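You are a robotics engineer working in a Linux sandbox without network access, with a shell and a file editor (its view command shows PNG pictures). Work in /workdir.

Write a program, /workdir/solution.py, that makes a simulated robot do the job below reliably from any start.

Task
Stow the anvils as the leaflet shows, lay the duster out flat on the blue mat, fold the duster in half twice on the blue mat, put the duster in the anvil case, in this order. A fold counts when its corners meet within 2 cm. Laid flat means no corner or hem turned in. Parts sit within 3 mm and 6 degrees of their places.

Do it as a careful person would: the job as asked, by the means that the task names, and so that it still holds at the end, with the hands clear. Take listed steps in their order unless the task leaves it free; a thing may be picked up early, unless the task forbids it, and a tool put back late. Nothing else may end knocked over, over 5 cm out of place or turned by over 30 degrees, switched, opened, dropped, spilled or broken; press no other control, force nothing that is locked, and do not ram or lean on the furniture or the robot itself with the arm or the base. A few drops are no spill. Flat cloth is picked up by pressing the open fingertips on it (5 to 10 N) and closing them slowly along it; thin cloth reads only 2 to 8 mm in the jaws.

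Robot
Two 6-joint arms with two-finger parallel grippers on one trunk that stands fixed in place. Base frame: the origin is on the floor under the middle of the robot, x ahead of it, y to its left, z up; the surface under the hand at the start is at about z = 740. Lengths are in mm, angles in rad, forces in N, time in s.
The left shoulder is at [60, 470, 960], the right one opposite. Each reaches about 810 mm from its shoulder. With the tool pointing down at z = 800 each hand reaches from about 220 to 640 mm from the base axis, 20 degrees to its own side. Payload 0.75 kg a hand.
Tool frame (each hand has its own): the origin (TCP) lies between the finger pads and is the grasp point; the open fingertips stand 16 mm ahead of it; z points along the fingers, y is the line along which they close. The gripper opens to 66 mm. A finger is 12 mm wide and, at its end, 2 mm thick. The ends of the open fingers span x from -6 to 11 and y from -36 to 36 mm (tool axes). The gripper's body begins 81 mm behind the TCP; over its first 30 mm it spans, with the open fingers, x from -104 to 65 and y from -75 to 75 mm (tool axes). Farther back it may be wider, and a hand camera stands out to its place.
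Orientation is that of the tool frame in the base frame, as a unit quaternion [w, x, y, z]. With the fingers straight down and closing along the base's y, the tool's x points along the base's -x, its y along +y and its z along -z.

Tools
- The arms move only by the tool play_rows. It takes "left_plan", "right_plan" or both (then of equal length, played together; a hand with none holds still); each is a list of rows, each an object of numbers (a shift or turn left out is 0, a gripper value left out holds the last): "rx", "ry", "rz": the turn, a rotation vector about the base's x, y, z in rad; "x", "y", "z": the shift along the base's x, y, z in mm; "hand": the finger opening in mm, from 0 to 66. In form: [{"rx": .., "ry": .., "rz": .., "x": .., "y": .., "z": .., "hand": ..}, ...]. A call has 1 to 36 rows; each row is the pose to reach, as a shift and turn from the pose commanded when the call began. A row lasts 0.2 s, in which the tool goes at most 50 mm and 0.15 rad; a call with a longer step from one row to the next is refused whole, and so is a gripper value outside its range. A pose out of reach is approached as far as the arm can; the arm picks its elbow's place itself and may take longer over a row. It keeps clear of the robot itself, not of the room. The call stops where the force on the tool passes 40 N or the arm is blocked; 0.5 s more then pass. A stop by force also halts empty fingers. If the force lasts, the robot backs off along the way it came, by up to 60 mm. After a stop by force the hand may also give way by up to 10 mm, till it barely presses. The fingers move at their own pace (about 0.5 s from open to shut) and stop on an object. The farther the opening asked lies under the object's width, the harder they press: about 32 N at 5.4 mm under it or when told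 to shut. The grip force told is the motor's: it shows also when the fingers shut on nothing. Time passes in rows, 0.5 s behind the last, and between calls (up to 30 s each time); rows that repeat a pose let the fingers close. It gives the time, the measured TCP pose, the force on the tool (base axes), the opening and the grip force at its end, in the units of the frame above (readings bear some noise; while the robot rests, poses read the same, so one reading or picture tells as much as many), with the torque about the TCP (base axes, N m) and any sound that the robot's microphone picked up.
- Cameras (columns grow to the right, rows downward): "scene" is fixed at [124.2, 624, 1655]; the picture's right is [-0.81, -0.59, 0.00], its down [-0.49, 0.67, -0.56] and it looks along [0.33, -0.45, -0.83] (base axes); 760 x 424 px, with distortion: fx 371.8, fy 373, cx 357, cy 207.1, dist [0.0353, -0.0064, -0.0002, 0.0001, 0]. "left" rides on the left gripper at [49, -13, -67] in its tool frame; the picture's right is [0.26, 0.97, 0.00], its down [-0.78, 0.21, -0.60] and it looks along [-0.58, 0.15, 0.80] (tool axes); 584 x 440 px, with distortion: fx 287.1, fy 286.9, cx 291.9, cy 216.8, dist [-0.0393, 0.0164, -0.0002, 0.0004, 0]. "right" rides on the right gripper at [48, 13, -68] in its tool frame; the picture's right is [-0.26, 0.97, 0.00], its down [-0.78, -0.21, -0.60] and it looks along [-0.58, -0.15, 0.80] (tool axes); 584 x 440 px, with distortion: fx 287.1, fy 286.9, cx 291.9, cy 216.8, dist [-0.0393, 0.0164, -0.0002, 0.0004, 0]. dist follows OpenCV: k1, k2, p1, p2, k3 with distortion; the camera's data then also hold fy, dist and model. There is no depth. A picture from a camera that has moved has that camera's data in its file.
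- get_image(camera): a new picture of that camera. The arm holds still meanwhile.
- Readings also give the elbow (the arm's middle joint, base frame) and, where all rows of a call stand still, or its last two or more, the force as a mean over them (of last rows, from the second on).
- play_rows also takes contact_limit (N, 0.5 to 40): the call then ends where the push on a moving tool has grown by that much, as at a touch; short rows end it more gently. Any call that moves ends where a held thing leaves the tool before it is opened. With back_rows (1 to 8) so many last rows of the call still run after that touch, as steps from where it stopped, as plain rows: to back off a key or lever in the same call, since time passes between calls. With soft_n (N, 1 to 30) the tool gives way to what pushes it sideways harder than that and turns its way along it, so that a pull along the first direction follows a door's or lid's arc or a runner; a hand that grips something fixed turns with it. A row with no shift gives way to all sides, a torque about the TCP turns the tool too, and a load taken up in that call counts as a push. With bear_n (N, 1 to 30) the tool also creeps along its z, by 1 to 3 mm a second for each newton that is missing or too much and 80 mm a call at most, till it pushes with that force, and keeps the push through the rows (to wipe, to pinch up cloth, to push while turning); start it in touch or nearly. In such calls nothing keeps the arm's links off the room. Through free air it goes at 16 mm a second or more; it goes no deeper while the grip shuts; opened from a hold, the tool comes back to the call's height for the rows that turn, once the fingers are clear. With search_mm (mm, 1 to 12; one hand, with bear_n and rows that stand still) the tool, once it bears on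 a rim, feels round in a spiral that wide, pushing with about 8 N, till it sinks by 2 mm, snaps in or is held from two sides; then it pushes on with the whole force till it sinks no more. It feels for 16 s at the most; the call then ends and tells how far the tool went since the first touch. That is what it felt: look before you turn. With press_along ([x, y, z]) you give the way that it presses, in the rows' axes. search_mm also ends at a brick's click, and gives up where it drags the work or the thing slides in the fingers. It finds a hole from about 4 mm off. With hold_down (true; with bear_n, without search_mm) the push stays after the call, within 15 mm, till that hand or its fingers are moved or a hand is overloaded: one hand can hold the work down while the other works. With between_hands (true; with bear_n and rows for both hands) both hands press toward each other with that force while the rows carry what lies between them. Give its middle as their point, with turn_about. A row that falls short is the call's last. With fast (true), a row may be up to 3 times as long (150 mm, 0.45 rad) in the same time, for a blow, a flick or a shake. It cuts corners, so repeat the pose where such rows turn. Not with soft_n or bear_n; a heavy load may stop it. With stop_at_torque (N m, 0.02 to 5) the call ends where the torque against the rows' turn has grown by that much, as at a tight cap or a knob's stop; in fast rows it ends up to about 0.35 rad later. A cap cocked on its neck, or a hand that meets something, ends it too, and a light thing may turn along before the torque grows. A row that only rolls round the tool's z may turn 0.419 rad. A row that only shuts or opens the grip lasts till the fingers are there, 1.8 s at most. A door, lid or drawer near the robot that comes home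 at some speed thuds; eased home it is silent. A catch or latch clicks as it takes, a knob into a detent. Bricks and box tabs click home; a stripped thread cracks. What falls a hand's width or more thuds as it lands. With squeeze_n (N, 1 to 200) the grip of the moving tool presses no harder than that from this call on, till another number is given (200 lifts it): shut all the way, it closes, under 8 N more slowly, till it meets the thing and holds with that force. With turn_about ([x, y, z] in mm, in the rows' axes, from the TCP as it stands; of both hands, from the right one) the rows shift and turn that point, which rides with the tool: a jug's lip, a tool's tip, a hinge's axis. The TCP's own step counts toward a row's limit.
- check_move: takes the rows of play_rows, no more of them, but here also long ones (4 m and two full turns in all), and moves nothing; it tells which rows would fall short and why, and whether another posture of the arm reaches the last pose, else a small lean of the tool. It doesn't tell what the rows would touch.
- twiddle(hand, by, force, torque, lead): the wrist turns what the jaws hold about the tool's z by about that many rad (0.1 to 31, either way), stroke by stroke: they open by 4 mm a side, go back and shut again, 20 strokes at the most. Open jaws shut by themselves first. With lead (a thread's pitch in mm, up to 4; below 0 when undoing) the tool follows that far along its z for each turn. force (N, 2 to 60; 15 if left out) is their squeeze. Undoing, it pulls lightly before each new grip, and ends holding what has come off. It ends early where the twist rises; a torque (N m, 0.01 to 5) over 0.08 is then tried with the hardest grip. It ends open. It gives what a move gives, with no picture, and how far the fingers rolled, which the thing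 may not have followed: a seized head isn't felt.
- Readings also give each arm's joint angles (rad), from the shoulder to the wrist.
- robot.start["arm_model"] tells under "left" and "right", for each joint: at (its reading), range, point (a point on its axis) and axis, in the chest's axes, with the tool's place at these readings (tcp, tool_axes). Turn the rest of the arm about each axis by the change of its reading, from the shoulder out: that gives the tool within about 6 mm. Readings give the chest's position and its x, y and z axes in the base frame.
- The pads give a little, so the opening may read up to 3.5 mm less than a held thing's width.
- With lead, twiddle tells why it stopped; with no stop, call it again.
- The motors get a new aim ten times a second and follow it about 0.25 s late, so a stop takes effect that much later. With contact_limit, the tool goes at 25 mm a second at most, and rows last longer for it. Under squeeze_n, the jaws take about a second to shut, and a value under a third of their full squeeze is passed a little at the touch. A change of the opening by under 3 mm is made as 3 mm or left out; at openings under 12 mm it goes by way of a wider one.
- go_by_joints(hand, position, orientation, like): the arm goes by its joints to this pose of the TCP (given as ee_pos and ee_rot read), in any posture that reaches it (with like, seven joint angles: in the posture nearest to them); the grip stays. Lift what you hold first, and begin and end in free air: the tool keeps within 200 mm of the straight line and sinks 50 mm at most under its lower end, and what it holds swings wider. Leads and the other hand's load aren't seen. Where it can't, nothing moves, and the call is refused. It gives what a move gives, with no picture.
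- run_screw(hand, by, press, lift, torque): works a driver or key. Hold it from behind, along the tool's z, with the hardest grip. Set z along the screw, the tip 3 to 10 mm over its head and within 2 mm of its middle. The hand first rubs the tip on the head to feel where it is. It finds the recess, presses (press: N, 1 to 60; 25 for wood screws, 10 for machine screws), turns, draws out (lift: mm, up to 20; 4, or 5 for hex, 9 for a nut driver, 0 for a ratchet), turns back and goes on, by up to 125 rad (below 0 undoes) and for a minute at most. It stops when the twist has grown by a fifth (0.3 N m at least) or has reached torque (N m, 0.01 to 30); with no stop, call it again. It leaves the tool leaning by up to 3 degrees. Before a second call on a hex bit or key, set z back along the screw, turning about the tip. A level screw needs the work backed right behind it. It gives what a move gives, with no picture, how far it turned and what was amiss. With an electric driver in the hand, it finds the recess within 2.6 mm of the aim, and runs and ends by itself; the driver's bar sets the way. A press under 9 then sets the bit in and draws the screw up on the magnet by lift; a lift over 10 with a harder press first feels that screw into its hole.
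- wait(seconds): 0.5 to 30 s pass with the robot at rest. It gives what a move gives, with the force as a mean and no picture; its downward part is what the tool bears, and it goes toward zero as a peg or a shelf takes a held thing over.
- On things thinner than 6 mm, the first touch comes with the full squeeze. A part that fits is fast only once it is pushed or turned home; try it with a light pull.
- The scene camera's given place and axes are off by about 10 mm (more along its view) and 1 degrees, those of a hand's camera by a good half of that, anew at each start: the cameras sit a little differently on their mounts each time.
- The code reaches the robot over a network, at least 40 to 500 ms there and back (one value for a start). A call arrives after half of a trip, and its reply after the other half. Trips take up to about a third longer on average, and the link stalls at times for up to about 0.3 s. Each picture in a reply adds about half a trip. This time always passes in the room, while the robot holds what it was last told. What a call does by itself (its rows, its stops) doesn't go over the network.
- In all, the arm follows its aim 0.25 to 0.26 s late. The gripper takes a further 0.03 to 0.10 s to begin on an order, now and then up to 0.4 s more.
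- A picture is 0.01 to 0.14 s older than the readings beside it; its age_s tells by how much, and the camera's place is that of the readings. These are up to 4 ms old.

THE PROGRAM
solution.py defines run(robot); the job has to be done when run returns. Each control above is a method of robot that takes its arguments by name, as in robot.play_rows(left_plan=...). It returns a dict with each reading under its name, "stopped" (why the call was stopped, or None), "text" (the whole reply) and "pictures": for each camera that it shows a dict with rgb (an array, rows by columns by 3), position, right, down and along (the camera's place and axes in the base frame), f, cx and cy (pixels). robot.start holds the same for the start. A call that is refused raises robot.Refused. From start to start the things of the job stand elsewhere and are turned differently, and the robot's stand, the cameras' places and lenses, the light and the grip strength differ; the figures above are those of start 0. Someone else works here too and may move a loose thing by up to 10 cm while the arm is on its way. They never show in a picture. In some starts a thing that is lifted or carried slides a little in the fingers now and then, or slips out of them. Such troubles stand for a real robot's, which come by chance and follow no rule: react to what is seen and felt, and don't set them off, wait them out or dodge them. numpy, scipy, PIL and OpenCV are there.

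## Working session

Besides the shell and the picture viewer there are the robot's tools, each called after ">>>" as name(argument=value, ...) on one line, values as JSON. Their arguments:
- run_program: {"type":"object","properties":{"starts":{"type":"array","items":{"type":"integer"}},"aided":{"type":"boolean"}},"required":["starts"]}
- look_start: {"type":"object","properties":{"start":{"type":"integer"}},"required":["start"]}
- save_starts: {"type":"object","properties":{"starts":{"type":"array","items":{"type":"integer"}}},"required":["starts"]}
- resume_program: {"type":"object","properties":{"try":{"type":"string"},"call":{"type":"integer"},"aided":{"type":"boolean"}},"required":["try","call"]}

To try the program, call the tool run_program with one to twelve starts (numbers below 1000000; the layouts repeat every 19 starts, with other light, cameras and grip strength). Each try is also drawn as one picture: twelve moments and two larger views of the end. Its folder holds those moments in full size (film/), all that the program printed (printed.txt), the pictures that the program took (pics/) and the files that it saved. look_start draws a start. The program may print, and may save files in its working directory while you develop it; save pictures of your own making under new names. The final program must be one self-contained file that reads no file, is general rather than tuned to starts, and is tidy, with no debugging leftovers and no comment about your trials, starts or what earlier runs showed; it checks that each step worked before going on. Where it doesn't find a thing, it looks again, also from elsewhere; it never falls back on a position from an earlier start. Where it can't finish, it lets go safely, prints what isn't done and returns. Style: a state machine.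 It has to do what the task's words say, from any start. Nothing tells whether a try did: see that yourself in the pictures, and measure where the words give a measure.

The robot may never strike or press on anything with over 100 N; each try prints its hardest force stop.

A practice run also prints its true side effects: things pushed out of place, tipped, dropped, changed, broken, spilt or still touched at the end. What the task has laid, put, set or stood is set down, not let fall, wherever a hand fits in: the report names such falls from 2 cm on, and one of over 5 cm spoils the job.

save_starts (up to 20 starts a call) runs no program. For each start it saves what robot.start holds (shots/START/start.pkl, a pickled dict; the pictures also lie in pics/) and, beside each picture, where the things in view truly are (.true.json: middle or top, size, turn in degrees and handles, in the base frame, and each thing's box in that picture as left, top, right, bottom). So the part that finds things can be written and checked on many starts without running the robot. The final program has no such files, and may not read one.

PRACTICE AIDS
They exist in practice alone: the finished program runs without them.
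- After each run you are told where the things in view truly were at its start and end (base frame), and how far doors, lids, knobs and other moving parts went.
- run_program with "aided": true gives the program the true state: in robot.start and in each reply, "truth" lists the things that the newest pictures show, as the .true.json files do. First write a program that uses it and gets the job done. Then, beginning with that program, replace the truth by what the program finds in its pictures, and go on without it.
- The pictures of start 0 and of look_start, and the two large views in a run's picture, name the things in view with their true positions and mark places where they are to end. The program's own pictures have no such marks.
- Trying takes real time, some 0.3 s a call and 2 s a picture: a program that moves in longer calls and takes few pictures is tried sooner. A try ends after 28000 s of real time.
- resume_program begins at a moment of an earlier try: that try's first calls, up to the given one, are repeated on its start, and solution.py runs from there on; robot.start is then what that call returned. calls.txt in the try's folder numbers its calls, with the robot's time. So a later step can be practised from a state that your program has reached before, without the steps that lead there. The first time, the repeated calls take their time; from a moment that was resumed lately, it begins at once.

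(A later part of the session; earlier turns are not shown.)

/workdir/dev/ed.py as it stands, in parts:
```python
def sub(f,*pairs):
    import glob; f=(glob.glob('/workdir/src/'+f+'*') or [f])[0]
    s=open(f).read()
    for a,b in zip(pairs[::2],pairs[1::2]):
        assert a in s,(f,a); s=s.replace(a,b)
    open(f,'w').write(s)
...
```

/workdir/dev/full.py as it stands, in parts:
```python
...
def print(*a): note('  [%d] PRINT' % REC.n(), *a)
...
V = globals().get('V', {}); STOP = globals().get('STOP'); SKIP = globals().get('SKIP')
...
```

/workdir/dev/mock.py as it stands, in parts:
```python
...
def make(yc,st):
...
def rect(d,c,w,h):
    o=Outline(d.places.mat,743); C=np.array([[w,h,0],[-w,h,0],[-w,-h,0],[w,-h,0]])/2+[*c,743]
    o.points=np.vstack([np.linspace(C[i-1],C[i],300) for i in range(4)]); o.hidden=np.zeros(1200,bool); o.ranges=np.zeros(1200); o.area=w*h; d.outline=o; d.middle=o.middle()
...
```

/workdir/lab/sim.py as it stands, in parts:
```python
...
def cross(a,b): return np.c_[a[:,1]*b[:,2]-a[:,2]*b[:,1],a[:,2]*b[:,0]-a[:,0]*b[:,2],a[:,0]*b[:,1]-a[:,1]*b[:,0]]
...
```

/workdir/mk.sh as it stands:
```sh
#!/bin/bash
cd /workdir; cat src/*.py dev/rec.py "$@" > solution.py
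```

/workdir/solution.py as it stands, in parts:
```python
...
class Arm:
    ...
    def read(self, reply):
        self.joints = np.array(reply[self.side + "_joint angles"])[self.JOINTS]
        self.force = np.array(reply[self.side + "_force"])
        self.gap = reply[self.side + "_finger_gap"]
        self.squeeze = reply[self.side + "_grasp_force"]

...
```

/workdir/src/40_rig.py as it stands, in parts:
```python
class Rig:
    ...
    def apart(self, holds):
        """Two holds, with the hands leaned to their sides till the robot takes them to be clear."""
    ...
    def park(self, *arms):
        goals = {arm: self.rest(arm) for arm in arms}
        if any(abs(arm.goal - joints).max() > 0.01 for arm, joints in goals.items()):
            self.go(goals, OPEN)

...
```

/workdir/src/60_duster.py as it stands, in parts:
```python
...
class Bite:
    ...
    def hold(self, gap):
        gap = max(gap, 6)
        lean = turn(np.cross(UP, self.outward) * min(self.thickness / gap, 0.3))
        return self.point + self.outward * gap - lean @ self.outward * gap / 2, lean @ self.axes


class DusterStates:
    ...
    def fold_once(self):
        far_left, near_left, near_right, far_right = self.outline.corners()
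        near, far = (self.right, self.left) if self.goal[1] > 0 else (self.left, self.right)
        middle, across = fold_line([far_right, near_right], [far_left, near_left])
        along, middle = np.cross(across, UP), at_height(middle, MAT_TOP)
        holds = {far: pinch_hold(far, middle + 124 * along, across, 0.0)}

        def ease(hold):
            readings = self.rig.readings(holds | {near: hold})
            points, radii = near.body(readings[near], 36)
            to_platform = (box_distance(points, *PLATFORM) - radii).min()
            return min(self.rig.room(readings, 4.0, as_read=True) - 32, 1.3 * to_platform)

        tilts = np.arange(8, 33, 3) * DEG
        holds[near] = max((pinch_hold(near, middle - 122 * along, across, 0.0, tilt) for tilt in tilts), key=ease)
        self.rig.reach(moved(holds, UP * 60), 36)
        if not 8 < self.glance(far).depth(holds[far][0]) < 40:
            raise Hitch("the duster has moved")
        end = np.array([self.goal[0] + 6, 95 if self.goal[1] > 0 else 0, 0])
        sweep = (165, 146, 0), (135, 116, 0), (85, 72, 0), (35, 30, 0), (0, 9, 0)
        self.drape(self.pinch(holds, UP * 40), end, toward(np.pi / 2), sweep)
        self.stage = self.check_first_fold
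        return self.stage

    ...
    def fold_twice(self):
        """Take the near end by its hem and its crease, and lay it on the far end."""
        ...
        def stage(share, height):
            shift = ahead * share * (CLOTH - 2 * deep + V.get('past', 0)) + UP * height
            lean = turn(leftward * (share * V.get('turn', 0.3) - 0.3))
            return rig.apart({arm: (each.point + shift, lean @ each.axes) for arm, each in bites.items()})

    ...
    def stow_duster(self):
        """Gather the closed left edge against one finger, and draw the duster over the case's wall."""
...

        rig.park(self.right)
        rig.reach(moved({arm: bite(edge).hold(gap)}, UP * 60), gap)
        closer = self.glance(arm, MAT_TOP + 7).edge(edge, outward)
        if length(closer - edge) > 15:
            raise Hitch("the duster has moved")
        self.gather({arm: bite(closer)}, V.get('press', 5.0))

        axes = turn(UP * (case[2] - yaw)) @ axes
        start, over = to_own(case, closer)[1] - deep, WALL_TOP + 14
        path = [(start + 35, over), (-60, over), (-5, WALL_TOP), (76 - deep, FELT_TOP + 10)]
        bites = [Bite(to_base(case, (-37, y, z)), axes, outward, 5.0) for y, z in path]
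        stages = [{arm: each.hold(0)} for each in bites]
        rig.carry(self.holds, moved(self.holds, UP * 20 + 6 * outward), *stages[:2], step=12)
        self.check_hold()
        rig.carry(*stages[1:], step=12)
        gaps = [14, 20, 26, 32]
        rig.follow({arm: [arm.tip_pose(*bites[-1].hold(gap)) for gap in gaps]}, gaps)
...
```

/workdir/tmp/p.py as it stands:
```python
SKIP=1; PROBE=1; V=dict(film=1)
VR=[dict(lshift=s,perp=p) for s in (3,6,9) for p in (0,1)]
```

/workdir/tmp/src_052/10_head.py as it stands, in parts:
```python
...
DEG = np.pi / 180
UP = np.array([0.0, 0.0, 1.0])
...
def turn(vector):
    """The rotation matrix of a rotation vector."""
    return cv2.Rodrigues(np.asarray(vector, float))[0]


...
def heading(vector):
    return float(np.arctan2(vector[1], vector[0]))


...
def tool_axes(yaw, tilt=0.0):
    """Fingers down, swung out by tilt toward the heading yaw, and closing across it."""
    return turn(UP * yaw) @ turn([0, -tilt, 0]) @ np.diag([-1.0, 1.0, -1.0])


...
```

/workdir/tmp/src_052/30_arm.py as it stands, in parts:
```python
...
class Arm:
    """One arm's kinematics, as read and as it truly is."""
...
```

```bash
cd /workdir && wc -l dev/full.py; grep -n "def main" -r dev tmp/*.py solution.py | head; grep -n "^def probe" solution.py; sed -n "$(grep -n '^def probe' solution.py | cut -d: -f1),\$p" solution.py; ls dev; cat dev/ed.py
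```

```text
45 dev/full.py
dev/e15.py:1:def main(robot):
dev/e18.py:1:def main(robot):
dev/e4.py:1:def main(robot):
dev/e13.py:1:def main(robot):
dev/e12.py:30:def main(robot):
dev/e11.py:39:def main(robot):
dev/e16.py:1:def main(robot):
dev/e8.py:2:def main(robot):
dev/a1.py:45:def main(robot):
dev/e7.py:18:def main(robot):
2098:def probe(self, tag):
def probe(self, tag):
    if self.stage.__name__ == 'check_flat' or list(self.holds) == [self.right]: return
    REC.get_image(camera='scene'); T = tcorners(); P = [a.tip() for a in self.holds]
    if len(P) < 2:
        if self.left in self.holds: REC.get_image(camera='left'); note('  ' + tag, '%.1f' % self.left.gap, 'max %.0f' % cdist(T, T).max())
        return
    n = level(np.cross(P[0] - P[1], UP)); M = T - 2 * np.outer((T - P[0]) @ n, n); one = self.stage.__name__ == 'check_flat'
    gaps = ['%s%.1f' % (a.side[0], a.gap) for a in self.holds]
    if one: return
    if tag == 'hangs': REC.get_image(camera='left'); REC.get_image(camera='right')
    if tag == 'pinched': self.g0 = gaps
    else: note('  hangs', *self.g0, '>', *gaps, *((T[i] - T[j]).round() for i, j in ((3, 2), (0, 1))))
_hold = DusterStates.check_hold
def _hold2(self):
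    _hold(self)
    if globals().get('PROBE'): probe(self, 'pinched' if min(a.tip()[2] for a in self.holds) < 770 else 'hangs')
DusterStates.check_hold = _hold2
_stroke = DusterStates.stroke
def _stroke2(self, arm, a, b, **k):
    note('  stroke', arm.side[0], to_own(self.place(), a)[:2].round(), '%.0f@%.0f' % (length(b - a), heading(b - a) / DEG), 'c%.0f' % getattr(self.towing, 'cost', 0)); _stroke(self, arm, a, b, **k)
DusterStates.stroke = _stroke2
Job.MOST_VISITS, Job.MOST_HITCHES = 14, 2
def main(robot):
    global JOB
    R = globals().get('RESUMES')
    if R:
        now = np.r_[robot.start['left_joint angles'], robot.start['right_joint angles'], robot.start['clock'] / 1000]
        key = min(R, key=lambda k: length(R[k]['joints'] - now)); R = R[key]; note(key, V)
        JOB = Job(type('X', (), {'start': R['start']})); JOB.robot = JOB.rig.robot = robot; rig = JOB.rig; c = rig.calibration
        c.state[:] = R['state']; c.spread = R['spread']; c.mounts = R['mounts']; c.empty_holes = R['holes']; rig.white = R['white']; rig.wait(0.5)
        for s, d in R['arms'].items():
            for k, v in d.items(): setattr(rig.arms[s], k, v)
        robot.keep(R['start']); robot.things.update(R['things']); robot.extra['start'] = R['start']
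        def again():
            JOB.turn_to_duster(); d = JOB.duster; d.middle = R['middle']; d.stage = getattr(d, R['name']); return d.stage
        JOB.get_bearings = again
    else:
        JOB = Job(robot)
        K = {0: [484, -240], 1: [490, -375], 2: [557, -354], 3: [546, -207], 4: [493, -366], 5: [427, -396], 6: [524, -404], 7: [468, -336], 8: [537, -457], 9: [445, -344], 10: [520, -275], 11: [440, -310], 12: [481, -409], 13: [540, -427], 14: [553, -424], 15: [437, -294], 16: [484, -308], 17: [494, -379], 18: [464, -344]}
        lay = min(K, key=lambda k: length(np.array(REC.things['duster']['centre'][:2]) - K[k])) if 'duster' in REC.things else -1
        own = {}
        for ks, v in globals().get('VS', {}).items():
            if lay in ks: own.update(v)
        if globals().get('VR'): own.update(VR[int(robot.start['pictures']['scene']['rgb'].sum()) % len(VR)])
        V.update(own); note('layout', lay, *['%s=%s' % kv for kv in own.items()])
        if SKIP: AnvilStates.find_anvil = lambda self: self.then
    JOB.run()
_grip = Rig.grip
def _grip2(self, arms, gaps, **k):
    film = V.get('film') and gaps[-1] == 0 and list(arms) == [self.arms['left']]
    if film: REC.get_image(camera='left'); self.look(self.arms['right'])
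    _grip(self, arms, gaps, **k)
    if gaps[-1] == 0 and JOB.duster and min(a.gap for a in arms) < 0.8: note('  EMPTY', REC.n(), *[a.side for a in arms if a.gap < 0.8])
Rig.grip = _grip2

def _shut2(self, arms):
    self.grip(arms, [0, 0]); slack = {a: (a.gap, a.squeeze) for a in arms if a.squeeze < 12}
    if slack: self.grip(slack, [0, 0]); note('  again', *['%s%.1f/%.0f>%.1f/%.0f' % (a.side[0], *slack[a], a.gap, a.squeeze) for a in slack])
Rig.shut = _shut2
a1.py
a2.py
adata.py
base0.py
c0.py
c2.py
c3.py
c4.py
c5.py
c6.py
c7.py
cl.py
dry.py
e1.py
e10.py
e11.py
e12.py
e13.py
e14.py
e15.py
e16.py
e17.py
e18.py
e2.py
e3.py
e4.py
e5.py
e6.py
e7.py
e8.py
e9.py
ed.py
full.py
hang.py
kin.py
meet.py
mock.py
off.py
pin.py
rec.py
res.py
scoop.py
setup.py
skew.py
util.py
def sub(f,*pairs):
    import glob; f=(glob.glob('/workdir/src/'+f+'*') or [f])[0]
    s=open(f).read()
    for a,b in zip(pairs[::2],pairs[1::2]):
        assert a in s,(f,a); s=s.replace(a,b)
    open(f,'w').write(s)
def put(f,name,text):
    """replace a method or function by name"""
    import glob,re; f=(glob.glob('/workdir/src/'+f+'*') or [f])[0]; s=open(f).read()
    m=re.search(r'^( *)def '+name+r'\(.*?\n(?=\n+ {0,%d}\S|\n*\Z)'%(len(re.search(r'^( *)def '+name+r'\(',s,re.M).group(1))),s,re.M|re.S)
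    open(f,'w').write(s[:m.start()]+text.strip('\n')+'\n'*bool(text)+s[m.end()+(not text):])
```

```bash
cd /workdir && n=$(grep -n '^_hold = DusterStates.check_hold' solution.py | cut -d: -f1); m=$(grep -n '^def _shut2' solution.py | cut -d: -f1); sed -n "${n},$((m-1))p" solution.py >> dev/full.py; tail -5 dev/full.py; python dev/mock.py; grep -n "def fold_twice" -A48 tmp/src_050/60_duster.py
```

```text
    if film: REC.get_image(camera='left'); self.look(self.arms['right'])
    _grip(self, arms, gaps, **k)
    if gaps[-1] == 0 and JOB.duster and min(a.gap for a in arms) < 0.8: note('  EMPTY', REC.n(), *[a.side for a in arms if a.gap < 0.8])
Rig.grip = _grip2

-125 fold_once {'jump': -8, 'plat': 4, 'case': 67, 'elbow': 36, 'wrist': 39, 'leaf': 113, 'room': 46}
HITCH a pose is out of the right arm's reach
-125 fold_twice {'jump': -6, 'plat': 47, 'case': 54, 'elbow': 96, 'wrist': 17, 'leaf': 365, 'room': 33}
-125 stow_duster {'jump': -76, 'plat': 120, 'case': 5, 'elbow': 56, 'wrist': 1, 'leaf': 178, 'room': 251}
-25 fold_once {'jump': -9, 'plat': 14, 'case': 162, 'elbow': 37, 'wrist': 39, 'leaf': 130, 'room': 30}
HITCH a pose is out of the right arm's reach
-25 fold_twice {'jump': -6, 'plat': 47, 'case': 119, 'elbow': 96, 'wrist': 17, 'leaf': 365, 'room': 33}
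-25 stow_duster {'jump': -18, 'plat': 120, 'case': 5, 'elbow': 56, 'wrist': 4, 'leaf': 178, 'room': 251}
25 fold_once {'jump': -9, 'plat': 18, 'case': 102, 'elbow': 37, 'wrist': 36, 'leaf': 127, 'room': 35}
HITCH a pose is out of the left arm's reach
25 fold_twice {'jump': -5, 'plat': 47, 'case': 83, 'elbow': 102, 'wrist': 16, 'leaf': 365, 'room': 33}
25 stow_duster {'jump': -6, 'plat': 124, 'case': 12, 'elbow': 52, 'wrist': 33, 'leaf': 134, 'room': 315}
75 fold_once {'jump': -9, 'plat': 18, 'case': 147, 'elbow': 37, 'wrist': 36, 'leaf': 121, 'room': 39}
HITCH a pose is out of the left arm's reach
75 fold_twice {'jump': -5, 'plat': 47, 'case': 123, 'elbow': 102, 'wrist': 16, 'leaf': 365, 'room': 33}
75 stow_duster {'jump': -5, 'plat': 124, 'case': 12, 'elbow': 52, 'wrist': 34, 'leaf': 134, 'room': 315}
238:    def fold_twice(self):
239-        """Take the near end by its hem and its crease, and lay it on the far end."""
240-        rig, left, right = self.rig, self.left, self.right
241-        far_left, near_left, near, far = self.outline.corners()
242-        ahead = level(far_left - near_left)
243-        leftward = np.cross(UP, ahead)
244-        gap, bite = V.get('gap', 36), V.get('bite', 29)
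245-        spots = {left: near_left - V.get('crease', 26) * leftward, right: near + V.get('hem', 21) * leftward}
246-
247-        def by_end(arm, edge):
248-            point = at_height(edge + (bite - gap / 2) * ahead, MAT_TOP)
249-            return pinch_hold(arm, point, ahead, -np.pi / 2 * arm.sign, 33 * DEG, V.get('tip', 3) * DEG)
250-
251-        rig.reach(moved({arm: by_end(arm, spot) for arm, spot in spots.items()}, UP * 50), gap)
252-        edges = {arm: self.glance(arm).edge(spot, -ahead) for arm, spot in spots.items()}
253-        if max(length(edges[arm] - spots[arm]) for arm in spots) > 12:
254-            raise Hitch("the duster has moved")
255-        self.pinch({arm: by_end(arm, edge) for arm, edge in edges.items()})
256-        span, top = CLOTH - 2 * bite + V.get('past', 0), V.get('top', 95)
257-        arc = (0.1, 0.35 * top), (0.28, 0.8 * top), (0.52, top), (0.74, 0.75 * top), (0.92, 30), (1, V.get('land', 12))
258-        stages = [rig.apart(moved(self.holds, ahead * span * share + UP * z)) for share, z in arc]
259-        rig.carry(self.holds, *stages[:3], step=14)
260-        self.check_hold()
261-        rig.carry(*stages[2:], step=12)
262-        self.check_hold()
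263-        self.middle = self.middle + ahead * CLOTH / 4
264-        if V.get('wipe'):
265-            rig.grip(self.holds, [20])
266-            rig.carry(stages[-1], moved(stages[-1], ahead * V['wipe'] + UP * 22), step=6)
267-        self.release(V.get('free', 20))
268-        self.stage = self.check_second_fold
269-        return self.stage
270-
271-    def check_second_fold(self):
272-        self.middle[1] = max(self.middle[1], -25)
273-        self.survey(MAT_TOP + 6, 190)
274-        return self.stow_duster
275-
276-    # Putting it away.
277-
278-    def stow_duster(self):
279-        """Gather the closed left edge against one finger, and draw the duster over the case's wall."""
280-        arm, rig, case = self.left, self.rig, self.places.case
281-        yaw, deep, wide = self.outline.yaw(), V.get('deep', 38), V.get('wide', 50)
282-        outward, middle = toward(yaw + np.pi / 2), self.middle - V.get('off', 4) * toward(yaw)
283-
284-        def hold(point, axes, gap):
285-            way = axes[:, 1] * np.sign(axes[:, 1] @ outward)
286-            lean = turn(np.cross(UP, way) * min(V.get('thick', 5.0) / gap, V.get('lean', 0.3)))
```

```bash
cd /workdir && cat > tmp/m1.py <<'E'
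import sys; sys.path.insert(0,'/workdir/dev')
from mock import *
np.set_printoptions(suppress=True,precision=0,linewidth=200)
rig,d=make(-25,X[61]['state']); print(d.left.limits*57.3)
_s=Arm.solve
def s(self,p,a,seed=None):
    q=_s(self,p,a,seed)
    if seed is not None and ON and self.side==ON: print(self.side[0],p,None if q is None else q*57.3)
    return q
Arm.solve=s; ON=0
rect(d,(444,-70),282,141); ON='right'
try: d.fold_twice()
except Hitch as e: print(e)
rect(d,(515,-70),141,141); ON=0; rig.park(*rig.arms.values()); ON='left'
d.stow_duster()
E
python tmp/m1.py | awk 'NR<8 || NR%2==0' | head -50
```

```text
[[-175.  175.]
 [-104.   70.]
 [   2.  178.]
 [-175.  175.]
 [-105.  126.]
 [-175.  175.]]
r [ 310. -125.  802.] [  46.   22.  124.   65.   21. -113.]
r [ 310. -125.  793.] [  46.   24.  124.   69.   20. -117.]
r [ 310. -125.  774.] [  46.   27.  124.   78.   20. -126.]
r [ 310. -125.  764.] [  46.   29.  124.   82.   19. -130.]
r [ 313. -125.  762.] [  46.   29.  124.   84.   19. -133.]
r [ 317. -125.  761.] [  47.   29.  124.   90.   17. -140.]
r [ 320. -125.  761.] [  49.   29.  127.  120.   14. -172.]
a pose is out of the right arm's reach
l [517. -10. 805.] [ 51.  55.  56. -22.  37.  48.]
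l [517. -10. 785.] [ 51.  57.  56. -23.  36.  49.]
l [517. -10. 770.] [ 51.  59.  56. -24.  34.  50.]
l [517. -10. 766.] [ 51.  60.  56. -24.  34.  50.]
l [516. -15. 764.] [ 51.  60.  56. -23.  33.  50.]
l [515. -19. 764.] [ 51.  60.  57. -21.  31.  50.]
l [514. -22. 763.] [ 50.  59.  59. -16.  26.  48.]
l [512. -26. 762.] [ 49.  59.  60. -13.  23.  46.]
l [512. -28. 761.] [ 50.  59.  59. -13.  23.  46.]
l [510. -21. 783.] [ 49.  55.  63. -12.  24.  45.]
l [497.  -7. 796.] [ 49.  50.  71. -14.  21.  47.]
l [485.   8. 808.] [ 49.  45.  78. -15.  19.  48.]
l [485.  32. 808.] [ 47.  42.  84. -14.  16.  46.]
l [485.  55. 808.] [ 46.  40.  89. -12.  13.  43.]
l [485.  79. 808.] [43. 37. 94. -9. 10. 38.]
l [485. 102. 808.] [41. 35. 98. -3.  8. 31.]
l [485. 126. 808.] [ 39.  33. 102.   8.   6.  18.]
l [485. 149. 808.] [ 36.  31. 106.  25.   5.  -1.]
l [485. 173. 808.] [ 34.  29. 110.  47.   4. -25.]
l [485. 196. 808.] [ 31.  28. 113.  66.   5. -47.]
l [485. 220. 808.] [ 27.  26. 115.  79.   6. -62.]
l [485. 239. 808.] [ 25.  25. 117.  85.   8. -70.]
l [485. 244. 808.] [ 24.  25. 118.  86.   8. -72.]
l [485. 266. 803.] [ 21.  25. 120.  94.  10. -82.]
l [485. 288. 797.] [ 17.  25. 122.  98.  12. -89.]
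l [485. 310. 790.] [ 14.  26. 123. 101.  14. -95.]
l [485. 331. 781.] [  10.   27.  124.  103.   17. -101.]
l [485. 341. 777.] [   9.   27.  124.  104.   18. -103.]
l [486. 346. 778.] [   8.   27.  124.  102.   18. -102.]
l [487. 350. 778.] [  10.   26.  124.  107.   12. -108.]
l [488. 352. 799.] [ 11.  22. 125.  92.   9. -94.]
l [488. 352. 835.] [ 11.  17. 124.  61.  11. -62.]
l [488. 352. 864.] [ 11.  12. 123.  44.  14. -45.]
l [488. 352. 871.] [ 11.  11. 123.  41.  15. -41.]
```

```bash
cd /workdir && python - <<'E'
import sys; sys.path.insert(0,'dev')
from ed import *
sub('60','''        lean = turn(np.cross(UP, self.outward) * min(self.thickness / gap, 0.3))''','''        lean = turn(np.cross(UP, self.outward) * self.thickness / max(gap, 17))''',
'''            lean = turn(leftward * (share * V.get('turn', 0.3) - 0.3))
            return rig.apart({arm: (each.point + shift, lean @ each.axes) for arm, each in bites.items()})''',
'''            lean = turn(-leftward * share * V.get('turn', 0.0))
            return rig.apart({arm: (each.point + shift, lean @ each.axes) for arm, each in bites.items()})''',
'''        axes = turn(UP * (case[2] - yaw)) @ axes
''','''        axes = tool_axes(case[2] - yaw + heading(np.cross(axes[:, 1], UP)), 12 * DEG)
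''')
E
python dev/mock.py; python tmp/m1.py | awk 'NR%3==0' | head -50
```

```text
-125 fold_once {'jump': -8, 'plat': 4, 'case': 67, 'elbow': 36, 'wrist': 39, 'leaf': 113, 'room': 46}
-125 fold_twice {'jump': -11, 'plat': 47, 'case': 9, 'elbow': 37, 'wrist': 13, 'leaf': 109, 'room': 30}
-125 stow_duster {'jump': -8, 'plat': 120, 'case': 12, 'elbow': 51, 'wrist': 23, 'leaf': 161, 'room': 251}
-25 fold_once {'jump': -9, 'plat': 14, 'case': 162, 'elbow': 37, 'wrist': 39, 'leaf': 130, 'room': 30}
-25 fold_twice {'jump': -11, 'plat': 47, 'case': 96, 'elbow': 37, 'wrist': 13, 'leaf': 109, 'room': 30}
-25 stow_duster {'jump': -8, 'plat': 120, 'case': 12, 'elbow': 50, 'wrist': 23, 'leaf': 161, 'room': 251}
25 fold_once {'jump': -9, 'plat': 18, 'case': 102, 'elbow': 37, 'wrist': 36, 'leaf': 127, 'room': 35}
25 fold_twice {'jump': -10, 'plat': 47, 'case': 66, 'elbow': 41, 'wrist': 13, 'leaf': 109, 'room': 30}
25 stow_duster {'jump': -7, 'plat': 124, 'case': 12, 'elbow': 52, 'wrist': 27, 'leaf': 134, 'room': 315}
75 fold_once {'jump': -9, 'plat': 18, 'case': 147, 'elbow': 37, 'wrist': 36, 'leaf': 121, 'room': 39}
75 fold_twice {'jump': -10, 'plat': 47, 'case': 112, 'elbow': 41, 'wrist': 13, 'leaf': 109, 'room': 30}
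75 stow_duster {'jump': -6, 'plat': 124, 'case': 12, 'elbow': 52, 'wrist': 28, 'leaf': 134, 'room': 315}
 [   2.  178.]
 [-175.  175.]]
r [ 310. -125.  783.] [  46.   25.  124.   74.   20. -122.]
r [ 310. -125.  764.] [  46.   29.  124.   82.   19. -130.]
r [ 315. -125.  761.] [  46.   29.  124.   86.   18. -136.]
r [ 322. -125.  761.] [  47.   29.  124.   93.   17. -143.]
r [ 329. -125.  767.] [  45.   29.  122.   81.   18. -132.]
r [ 346. -125.  787.] [  42.   28.  117.   60.   26. -110.]
r [ 352. -125.  793.] [  41.   28.  115.   55.   28. -105.]
r [ 378. -125.  820.] [ 38.  27. 110.  46.  33. -96.]
r [ 407. -125.  841.] [ 36.  27. 103.  40.  39. -91.]
r [ 442. -125.  853.] [ 33.  30.  95.  36.  44. -87.]
r [ 476. -125.  843.] [ 31.  36.  86.  34.  47. -87.]
r [ 508. -125.  824.] [ 29.  43.  78.  33.  50. -87.]
r [ 534. -125.  798.] [ 28.  50.  70.  33.  51. -87.]
r [ 557. -125.  774.] [ 27.  56.  61.  32.  53. -87.]
r [ 560. -125.  788.] [ 27.  55.  60.  31.  55. -86.]
r [ 560. -125.  827.] [ 27.  52.  59.  30.  59. -83.]
l [517. -10. 814.] [ 51.  55.  56. -22.  38.  47.]
l [517. -10. 785.] [ 51.  57.  56. -23.  36.  49.]
l [517. -10. 767.] [ 51.  60.  56. -24.  34.  50.]
l [516. -15. 764.] [ 51.  60.  56. -23.  33.  50.]
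l [514. -21. 763.] [ 50.  59.  57. -19.  29.  49.]
l [512. -27. 762.] [ 50.  59.  60. -13.  24.  46.]
l [512. -25. 773.] [ 49.  57.  61. -13.  24.  46.]
l [501.  -8. 795.] [47. 55. 57.  4. 39. 29.]
l [491.  16. 808.] [44. 54. 54. 12. 52. 22.]
l [491.  52. 808.] [41. 48. 65. 14. 48. 17.]
l [491.  87. 808.] [38. 44. 74. 16. 44. 12.]
l [491. 123. 808.] [35. 40. 82. 18. 41.  7.]
l [491. 159. 808.] [31. 37. 88. 20. 40.  1.]
l [491. 194. 808.] [27. 34. 93. 22. 38. -5.]
l [491. 230. 808.] [ 23.  32.  97.  24.  38. -11.]
l [491. 242. 808.] [ 22.  31.  98.  25.  38. -13.]
l [491. 276. 799.] [ 18.  31. 102.  27.  37. -19.]
l [491. 308. 789.] [ 13.  31. 104.  29.  36. -26.]
l [491. 336. 777.] [ 10.  32. 106.  31.  35. -31.]
l [492. 344. 777.] [  8.  32. 106.  31.  36. -33.]
l [494. 351. 778.] [ 11.  30. 106.  18.  32. -21.]
l [494. 351. 832.] [ 11.  24. 105.  15.  40. -17.]
l [494. 351. 867.] [ 11.  20. 103.  14.  45. -15.]
```

```bash
cd /workdir && python - <<'E'
import sys; sys.path.insert(0,'dev')
from ed import *
sub('60','95 if self.goal[1] > 0 else 0, 0])','95 if self.goal[1] > 0 else min(0, self.places.mat[1] + 112), 0])')
E
echo "SKIP=1; PROBE=1; V=dict()" > tmp/p.py; ./mk.sh tmp/p.py dev/full.py; python -c "import ast;ast.parse(open('solution.py').read())"; nproc; ls runs | tail -14 | tr '\n' ' '; cat tr.sh tf.sh
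```

```text
2
051_start5 051_start6 052_start1 052_start10 052_start15 052_start17 052_start18 052_start20 052_start36 052_start39 052_start4 052_start58 052_start7 052_start8 #!/bin/bash
for d in $([[ $1 == */ ]] && echo runs/$1 || echo runs/$1*); do echo "== $d"; tail -n +${2:-1} $d/trace.txt | awk '/^Traceback/{t=1} t&&/^  /{if(/^  File/)l=$0; next} /^Traceback/{next} /^  stroke/{printf "%s -> ", substr($0,10); next} {if(t&&l){print l; l=""} print}' | sed 's/, /,/g; s/\. \+/ /g; s/\.\]/]/g; s/\[ \+/[/g; s/  \+/ /g' | cut -c1-${3:-150}; done
#!/bin/bash
# trace without the towing lines (only the last flat check)
for d in runs/$1*; do ./tr.sh ${d#runs/}/ ${2:-1} 200 | awk '/^==/{next} / flat \[/{f=$0; sub(/.*-> /,"",f); n++; next} {if(f){print "x" n, f; f=""}; print} END{if(f)print "x" n, f}' | sed 's/ slid.*//; s/PRINT //; s/_fold//; s/DCB-A//' | cut -c1-${3:-130}; done
```

>>> run_program(starts=[0,2,3,4,6,7,9,10,11,12,13,16], aided=true)

```text
start 0: the program ran to its end; ended at 302 s after 160 calls; force stops 0; side effects: none; picture: runs/053_start0/film.png
truly, at the start (base frame, mm): flat anvil middle [343.0, 333.0, 760.0], turned -102.0 degrees; vee anvil middle [315.0, 492.0, 763.0], turned 25.0 degrees; ball anvil middle [454.0, 553.0, 765.0], turned -93.0 degrees; spot anvil middle [284.0, 243.0, 767.0], turned -85.0 degrees; duster middle [484.0, -240.0, 741.0], its own corners [[300.0, -336.0, 741.0], [569.0, -420.0, 742.0], [658.0, -151.0, 743.0], [390.0, -67.0, 743.0]], 100% lying open; blue mat top [485.0, 25.0, 742.0], turned -90.0 degrees; anvil case top [488.0, 345.0, 748.0], turned -90.0 degrees; anvil case middle [525.0, 345.0, 760.0], turned -90.0 degrees
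truly, at the end (base frame, mm): flat anvil middle [343.0, 333.0, 760.0], turned -102.0 degrees; vee anvil middle [315.0, 492.0, 763.0], turned 25.0 degrees; ball anvil middle [454.0, 553.0, 765.0], turned -93.0 degrees; spot anvil middle [284.0, 243.0, 767.0], turned -85.0 degrees; duster middle [488.0, 343.0, 755.0], its own corners [[580.0, 296.0, 764.0], [561.0, 275.0, 752.0], [566.0, 277.0, 750.0], [402.0, 386.0, 757.0]], 29% lying open; anvil case top [488.0, 345.0, 748.0], turned -90.0 degrees; anvil case middle [525.0, 345.0, 760.0], turned -90.0 degrees

start 2: the program ran to its end; ended at 319 s after 136 calls; force stops 0; side effects: none; picture: runs/053_start2/film.png
truly, at the start (base frame, mm): flat anvil middle [375.0, 476.0, 760.0], turned 47.0 degrees; vee anvil middle [310.0, 388.0, 763.0], turned 111.0 degrees; ball anvil middle [336.0, 327.0, 765.0], turned -102.0 degrees; spot anvil middle [309.0, 252.0, 767.0], turned 49.0 degrees; duster middle [557.0, -354.0, 739.0], its own corners [[395.0, -478.0, 727.0], [673.0, -474.0, 687.0], [713.0, -237.0, 741.0], [434.0, -202.0, 743.0]], 98% lying open; blue mat top [485.0, -25.0, 742.0], turned -90.0 degrees; anvil case top [488.0, 295.0, 748.0], turned -90.0 degrees; anvil case middle [525.0, 295.0, 760.0], turned -90.0 degrees
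truly, at the end (base frame, mm): flat anvil middle [375.0, 476.0, 760.0], turned 47.0 degrees; vee anvil middle [310.0, 388.0, 763.0], turned 111.0 degrees; ball anvil middle [336.0, 327.0, 765.0], turned -102.0 degrees; spot anvil middle [309.0, 252.0, 767.0], turned 49.0 degrees; duster middle [467.0, 294.0, 754.0], its own corners [[526.0, 204.0, 759.0], [499.0, 200.0, 751.0], [515.0, 209.0, 749.0], [424.0, 340.0, 771.0]], 28% lying open; blue mat top [485.0, -25.0, 742.0], turned -90.0 degrees; anvil case top [488.0, 295.0, 748.0], turned -90.0 degrees; anvil case middle [525.0, 295.0, 760.0], turned -90.0 degrees

start 3: the program ran to its end; ended at 234 s after 116 calls; force stops 0; side effects: none; picture: runs/053_start3/film.png
truly, at the start (base frame, mm): flat anvil middle [303.0, 350.0, 760.0], turned -96.0 degrees; vee anvil middle [337.0, 555.0, 763.0], turned -157.0 degrees; ball anvil middle [510.0, 568.0, 765.0], turned 74.0 degrees; spot anvil middle [321.0, 433.0, 767.0], turned -15.0 degrees; duster middle [546.0, -207.0, 741.0], its own corners [[472.0, -396.0, 723.0], [729.0, -286.0, 742.0], [618.0, -25.0, 743.0], [361.0, -139.0, 741.0]], 100% lying open; blue mat top [485.0, 75.0, 742.0], turned -90.0 degrees; anvil case top [488.0, 395.0, 748.0], turned -90.0 degrees; anvil case middle [525.0, 395.0, 760.0], turned -90.0 degrees
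truly, at the end (base frame, mm): flat anvil middle [303.0, 350.0, 760.0], turned -96.0 degrees; vee anvil middle [337.0, 555.0, 763.0], turned -157.0 degrees; ball anvil middle [510.0, 568.0, 765.0], turned 74.0 degrees; spot anvil middle [321.0, 433.0, 767.0], turned -15.0 degrees; duster middle [488.0, 391.0, 755.0], its own corners [[580.0, 331.0, 755.0], [553.0, 319.0, 751.0], [565.0, 326.0, 750.0], [414.0, 414.0, 769.0]], 27% lying open; blue mat top [485.0, 75.0, 742.0], turned -90.0 degrees; anvil case top [488.0, 395.0, 748.0], turned -90.0 degrees; anvil case middle [525.0, 395.0, 760.0], turned -90.0 degrees

start 4: the program ran to its end; ended at 324 s after 164 calls; force stops 0; side effects: none; picture: runs/053_start4/film.png
truly, at the start (base frame, mm): flat anvil middle [436.0, 460.0, 760.0], turned 37.0 degrees; vee anvil middle [289.0, 445.0, 763.0], turned -110.0 degrees; ball anvil middle [347.0, 379.0, 765.0], turned 53.0 degrees; spot anvil middle [327.0, 255.0, 767.0], turned 136.0 degrees; duster middle [493.0, -366.0, 736.0], its own corners [[322.0, -475.0, 722.0], [598.0, -470.0, 666.0], [658.0, -262.0, 741.0], [381.0, -207.0, 744.0]], 92% lying open; blue mat top [485.0, -25.0, 742.0], turned -90.0 degrees; anvil case top [488.0, 295.0, 748.0], turned -90.0 degrees; anvil case middle [525.0, 295.0, 760.0], turned -90.0 degrees
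truly, at the end (base frame, mm): flat anvil middle [436.0, 460.0, 760.0], turned 37.0 degrees; vee anvil middle [289.0, 445.0, 763.0], turned -110.0 degrees; ball anvil middle [347.0, 379.0, 765.0], turned 53.0 degrees; spot anvil middle [327.0, 255.0, 767.0], turned 136.0 degrees; duster middle [463.0, 295.0, 755.0], its own corners [[528.0, 204.0, 760.0], [497.0, 200.0, 756.0], [513.0, 208.0, 749.0], [422.0, 367.0, 769.0]], 27% lying open; blue mat top [485.0, -25.0, 742.0], turned -90.0 degrees; anvil case top [488.0, 295.0, 748.0], turned -90.0 degrees; anvil case middle [525.0, 295.0, 760.0], turned -90.0 degrees

start 6: the program ran to its end; ended at 284 s after 151 calls; force stops 0; side effects: none; picture: runs/053_start6/film.png
truly, at the start (base frame, mm): flat anvil middle [343.0, 164.0, 760.0], turned -93.0 degrees; vee anvil middle [349.0, 400.0, 763.0], turned 170.0 degrees; ball anvil middle [328.0, 241.0, 765.0], turned -102.0 degrees; spot anvil middle [299.0, 110.0, 767.0], turned -85.0 degrees; duster middle [524.0, -404.0, 741.0], its own corners [[336.0, -491.0, 741.0], [600.0, -587.0, 734.0], [702.0, -324.0, 741.0], [439.0, -227.0, 743.0]], 100% lying open; blue mat top [485.0, -125.0, 742.0], turned -90.0 degrees; anvil case top [488.0, 195.0, 748.0], turned -90.0 degrees; anvil case middle [525.0, 195.0, 760.0], turned -90.0 degrees
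truly, at the end (base frame, mm): flat anvil middle [343.0, 164.0, 760.0], turned -93.0 degrees; vee anvil middle [349.0, 400.0, 763.0], turned 170.0 degrees; ball anvil middle [328.0, 241.0, 765.0], turned -102.0 degrees; spot anvil middle [299.0, 110.0, 767.0], turned -85.0 degrees; duster middle [464.0, 191.0, 755.0], its own corners [[530.0, 100.0, 769.0], [504.0, 105.0, 751.0], [520.0, 115.0, 749.0], [416.0, 242.0, 774.0]], 26% lying open; blue mat top [485.0, -125.0, 742.0], turned -90.0 degrees; anvil case top [488.0, 195.0, 748.0], turned -90.0 degrees; anvil case middle [525.0, 195.0, 760.0], turned -90.0 degrees

start 7: the program ran to its end; ended at 250 s after 120 calls; force stops 0; side effects: none; picture: runs/053_start7/film.png
truly, at the start (base frame, mm): flat anvil middle [291.0, 264.0, 760.0], turned -109.0 degrees; vee anvil middle [445.0, 455.0, 763.0], turned -130.0 degrees; ball anvil middle [340.0, 328.0, 765.0], turned 49.0 degrees; spot anvil middle [307.0, 194.0, 767.0], turned -101.0 degrees; duster middle [468.0, -336.0, 740.0], its own corners [[348.0, -487.0, 708.0], [625.0, -459.0, 742.0], [584.0, -179.0, 743.0], [306.0, -224.0, 743.0]], 100% lying open; blue mat top [485.0, -25.0, 742.0], turned -90.0 degrees; anvil case top [488.0, 295.0, 748.0], turned -90.0 degrees; anvil case middle [525.0, 295.0, 760.0], turned -90.0 degrees; red terminal nut middle [620.0, 645.0, 751.0], turned 90.0 degrees; brass test panel middle [697.0, 630.0, 810.0], turned -90.0 degrees; end cap middle [560.0, 680.0, 749.0], turned 90.0 degrees
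truly, at the end (base frame, mm): vee anvil middle [445.0, 455.0, 763.0], turned -130.0 degrees; spot anvil middle [307.0, 194.0, 767.0], turned -101.0 degrees; duster middle [467.0, 295.0, 755.0], its own corners [[529.0, 201.0, 752.0], [503.0, 201.0, 752.0], [519.0, 209.0, 749.0], [408.0, 360.0, 762.0]], 26% lying open; blue mat top [485.0, -25.0, 742.0], turned -90.0 degrees; anvil case top [488.0, 295.0, 748.0], turned -90.0 degrees; anvil case middle [525.0, 295.0, 760.0], turned -90.0 degrees

start 9: the program ran to its end; ended at 339 s after 178 calls; force stops 0; side effects: none; picture: runs/053_start9/film.png
truly, at the start (base frame, mm): flat anvil middle [342.0, 278.0, 760.0], turned -99.0 degrees; vee anvil middle [309.0, 382.0, 763.0], turned 5.0 degrees; ball anvil middle [470.0, 454.0, 765.0], turned 21.0 degrees; spot anvil middle [347.0, 214.0, 767.0], turned -99.0 degrees; duster middle [445.0, -344.0, 740.0], its own corners [[287.0, -476.0, 734.0], [566.0, -481.0, 705.0], [597.0, -221.0, 744.0], [317.0, -195.0, 743.0]], 100% lying open; blue mat top [485.0, -25.0, 742.0], turned -90.0 degrees; anvil case top [488.0, 295.0, 748.0], turned -90.0 degrees; anvil case middle [525.0, 295.0, 760.0], turned -90.0 degrees
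truly, at the end (base frame, mm): flat anvil middle [342.0, 278.0, 760.0], turned -99.0 degrees; vee anvil middle [309.0, 382.0, 763.0], turned 5.0 degrees; ball anvil middle [470.0, 454.0, 765.0], turned 21.0 degrees; spot anvil middle [347.0, 214.0, 767.0], turned -99.0 degrees; duster middle [470.0, 290.0, 755.0], its own corners [[467.0, 209.0, 778.0], [496.0, 200.0, 762.0], [517.0, 206.0, 750.0], [421.0, 363.0, 758.0]], 25% lying open; blue mat top [485.0, -25.0, 742.0], turned -90.0 degrees; anvil case top [488.0, 295.0, 748.0], turned -90.0 degrees; anvil case middle [525.0, 295.0, 760.0], turned -90.0 degrees

start 10: the program ran to its end; ended at 238 s after 120 calls; force stops 0; side effects: none; picture: runs/053_start10/film.png
truly, at the start (base frame, mm): flat anvil middle [314.0, 291.0, 760.0], turned 90.0 degrees; vee anvil middle [487.0, 513.0, 763.0], turned -97.0 degrees; ball anvil middle [331.0, 349.0, 765.0], turned -163.0 degrees; spot anvil middle [402.0, 444.0, 767.0], turned 95.0 degrees; duster middle [520.0, -275.0, 741.0], its own corners [[395.0, -440.0, 741.0], [674.0, -402.0, 742.0], [641.0, -121.0, 743.0], [362.0, -158.0, 743.0]], 100% lying open; blue mat top [485.0, -25.0, 742.0], turned -90.0 degrees; anvil case top [488.0, 295.0, 748.0], turned -90.0 degrees; anvil case middle [525.0, 295.0, 760.0], turned -90.0 degrees
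truly, at the end (base frame, mm): flat anvil middle [314.0, 291.0, 760.0], turned 90.0 degrees; vee anvil middle [487.0, 513.0, 763.0], turned -97.0 degrees; ball anvil middle [331.0, 349.0, 765.0], turned -163.0 degrees; spot anvil middle [402.0, 444.0, 767.0], turned 95.0 degrees; duster middle [478.0, 276.0, 756.0], its own corners [[539.0, 204.0, 759.0], [471.0, 205.0, 803.0], [481.0, 207.0, 809.0], [424.0, 369.0, 749.0]], 32% lying open; anvil case top [488.0, 295.0, 748.0], turned -90.0 degrees; anvil case middle [525.0, 295.0, 760.0], turned -90.0 degrees

start 11: the program ran to its end; ended at 306 s after 162 calls; force stops 0; side effects: none; picture: runs/053_start11/film.png
truly, at the start (base frame, mm): flat anvil middle [415.0, 562.0, 760.0], turned 56.0 degrees; vee anvil middle [343.0, 468.0, 763.0], turned -107.0 degrees; ball anvil middle [346.0, 268.0, 765.0], turned 86.0 degrees; spot anvil middle [280.0, 283.0, 767.0], turned 21.0 degrees; duster middle [440.0, -310.0, 738.0], its own corners [[270.0, -426.0, 729.0], [547.0, -422.0, 675.0], [602.0, -202.0, 741.0], [325.0, -152.0, 743.0]], 96% lying open; blue mat top [485.0, 25.0, 742.0], turned -90.0 degrees; anvil case top [488.0, 345.0, 748.0], turned -90.0 degrees; anvil case middle [525.0, 345.0, 760.0], turned -90.0 degrees; brass test panel middle [697.0, 680.0, 810.0], turned -90.0 degrees; red terminal nut middle [620.0, 695.0, 751.0], turned 90.0 degrees; end cap middle [560.0, 730.0, 749.0], turned 90.0 degrees
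truly, at the end (base frame, mm): flat anvil middle [415.0, 562.0, 760.0], turned 56.0 degrees; vee anvil middle [343.0, 468.0, 763.0], turned -107.0 degrees; ball anvil middle [346.0, 268.0, 765.0], turned 86.0 degrees; spot anvil middle [280.0, 283.0, 767.0], turned 21.0 degrees; duster middle [483.0, 342.0, 754.0], its own corners [[578.0, 285.0, 751.0], [547.0, 268.0, 751.0], [555.0, 272.0, 750.0], [412.0, 363.0, 765.0]], 28% lying open; anvil case top [488.0, 345.0, 748.0], turned -90.0 degrees; anvil case middle [525.0, 345.0, 760.0], turned -90.0 degrees

start 12: the program ran to its end; ended at 295 s after 136 calls; force stops 0; side effects: none; picture: runs/053_start12/film.png
truly, at the start (base frame, mm): flat anvil middle [311.0, 203.0, 760.0], turned -113.0 degrees; vee anvil middle [361.0, 377.0, 763.0], turned -47.0 degrees; ball anvil middle [484.0, 415.0, 765.0], turned 87.0 degrees; spot anvil middle [315.0, 99.0, 767.0], turned -71.0 degrees; duster middle [481.0, -409.0, 741.0], its own corners [[334.0, -554.0, 741.0], [616.0, -556.0, 742.0], [623.0, -273.0, 743.0], [341.0, -270.0, 743.0]], 100% lying open; blue mat top [485.0, -125.0, 742.0], turned -90.0 degrees; anvil case top [488.0, 195.0, 748.0], turned -90.0 degrees; anvil case middle [525.0, 195.0, 760.0], turned -90.0 degrees
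truly, at the end (base frame, mm): flat anvil middle [311.0, 203.0, 760.0], turned -113.0 degrees; vee anvil middle [361.0, 377.0, 763.0], turned -47.0 degrees; ball anvil middle [484.0, 415.0, 765.0], turned 87.0 degrees; spot anvil middle [315.0, 99.0, 767.0], turned -71.0 degrees; duster middle [471.0, 191.0, 755.0], its own corners [[536.0, 117.0, 760.0], [501.0, 100.0, 766.0], [516.0, 100.0, 753.0], [418.0, 220.0, 768.0]], 27% lying open; blue mat top [485.0, -125.0, 742.0], turned -90.0 degrees; anvil case top [488.0, 195.0, 748.0], turned -90.0 degrees; anvil case middle [525.0, 195.0, 760.0], turned -90.0 degrees

start 13: the program ran to its end; ended at 258 s after 118 calls; force stops 0; side effects: none; picture: runs/053_start13/film.png
truly, at the start (base frame, mm): flat anvil middle [312.0, 223.0, 760.0], turned -93.0 degrees; vee anvil middle [310.0, 330.0, 763.0], turned 54.0 degrees; ball anvil middle [324.0, 406.0, 765.0], turned -50.0 degrees; spot anvil middle [292.0, 152.0, 767.0], turned -79.0 degrees; duster middle [540.0, -427.0, 734.0], its own corners [[354.0, -520.0, 733.0], [618.0, -519.0, 637.0], [718.0, -351.0, 741.0], [452.0, -257.0, 745.0]], 88% lying open; blue mat top [485.0, -75.0, 742.0], turned -90.0 degrees; anvil case top [488.0, 245.0, 748.0], turned -90.0 degrees; anvil case middle [525.0, 245.0, 760.0], turned -90.0 degrees
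truly, at the end (base frame, mm): flat anvil middle [312.0, 223.0, 760.0], turned -93.0 degrees; vee anvil middle [310.0, 330.0, 763.0], turned 54.0 degrees; ball anvil middle [324.0, 406.0, 765.0], turned -50.0 degrees; spot anvil middle [292.0, 152.0, 767.0], turned -79.0 degrees; duster middle [466.0, 241.0, 755.0], its own corners [[521.0, 153.0, 759.0], [496.0, 158.0, 751.0], [512.0, 165.0, 749.0], [515.0, 171.0, 752.0]], 26% lying open; blue mat top [485.0, -75.0, 742.0], turned -90.0 degrees; anvil case top [488.0, 245.0, 748.0], turned -90.0 degrees; anvil case middle [525.0, 245.0, 760.0], turned -90.0 degrees

start 16: the program ran to its end; ended at 240 s after 132 calls; force stops 1, the hardest at 40 N; side effects: none; picture: runs/053_start16/film.png
truly, at the start (base frame, mm): flat anvil middle [348.0, 309.0, 760.0], turned -92.0 degrees; vee anvil middle [470.0, 465.0, 763.0], turned -107.0 degrees; ball anvil middle [310.0, 400.0, 765.0], turned -49.0 degrees; spot anvil middle [354.0, 219.0, 767.0], turned -111.0 degrees; duster middle [484.0, -308.0, 741.0], its own corners [[316.0, -428.0, 741.0], [594.0, -475.0, 741.0], [645.0, -196.0, 743.0], [368.0, -149.0, 743.0]], 100% lying open; blue mat top [485.0, -25.0, 742.0], turned -90.0 degrees; anvil case top [488.0, 295.0, 748.0], turned -90.0 degrees; anvil case middle [525.0, 295.0, 760.0], turned -90.0 degrees
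truly, at the end (base frame, mm): vee anvil middle [470.0, 465.0, 763.0], turned -107.0 degrees; duster middle [476.0, 294.0, 755.0], its own corners [[537.0, 215.0, 757.0], [499.0, 200.0, 756.0], [520.0, 200.0, 767.0], [412.0, 354.0, 749.0]], 29% lying open; blue mat top [485.0, -25.0, 742.0], turned -90.0 degrees; anvil case top [488.0, 295.0, 748.0], turned -90.0 degrees; anvil case middle [525.0, 295.0, 760.0], turned -90.0 degrees
```

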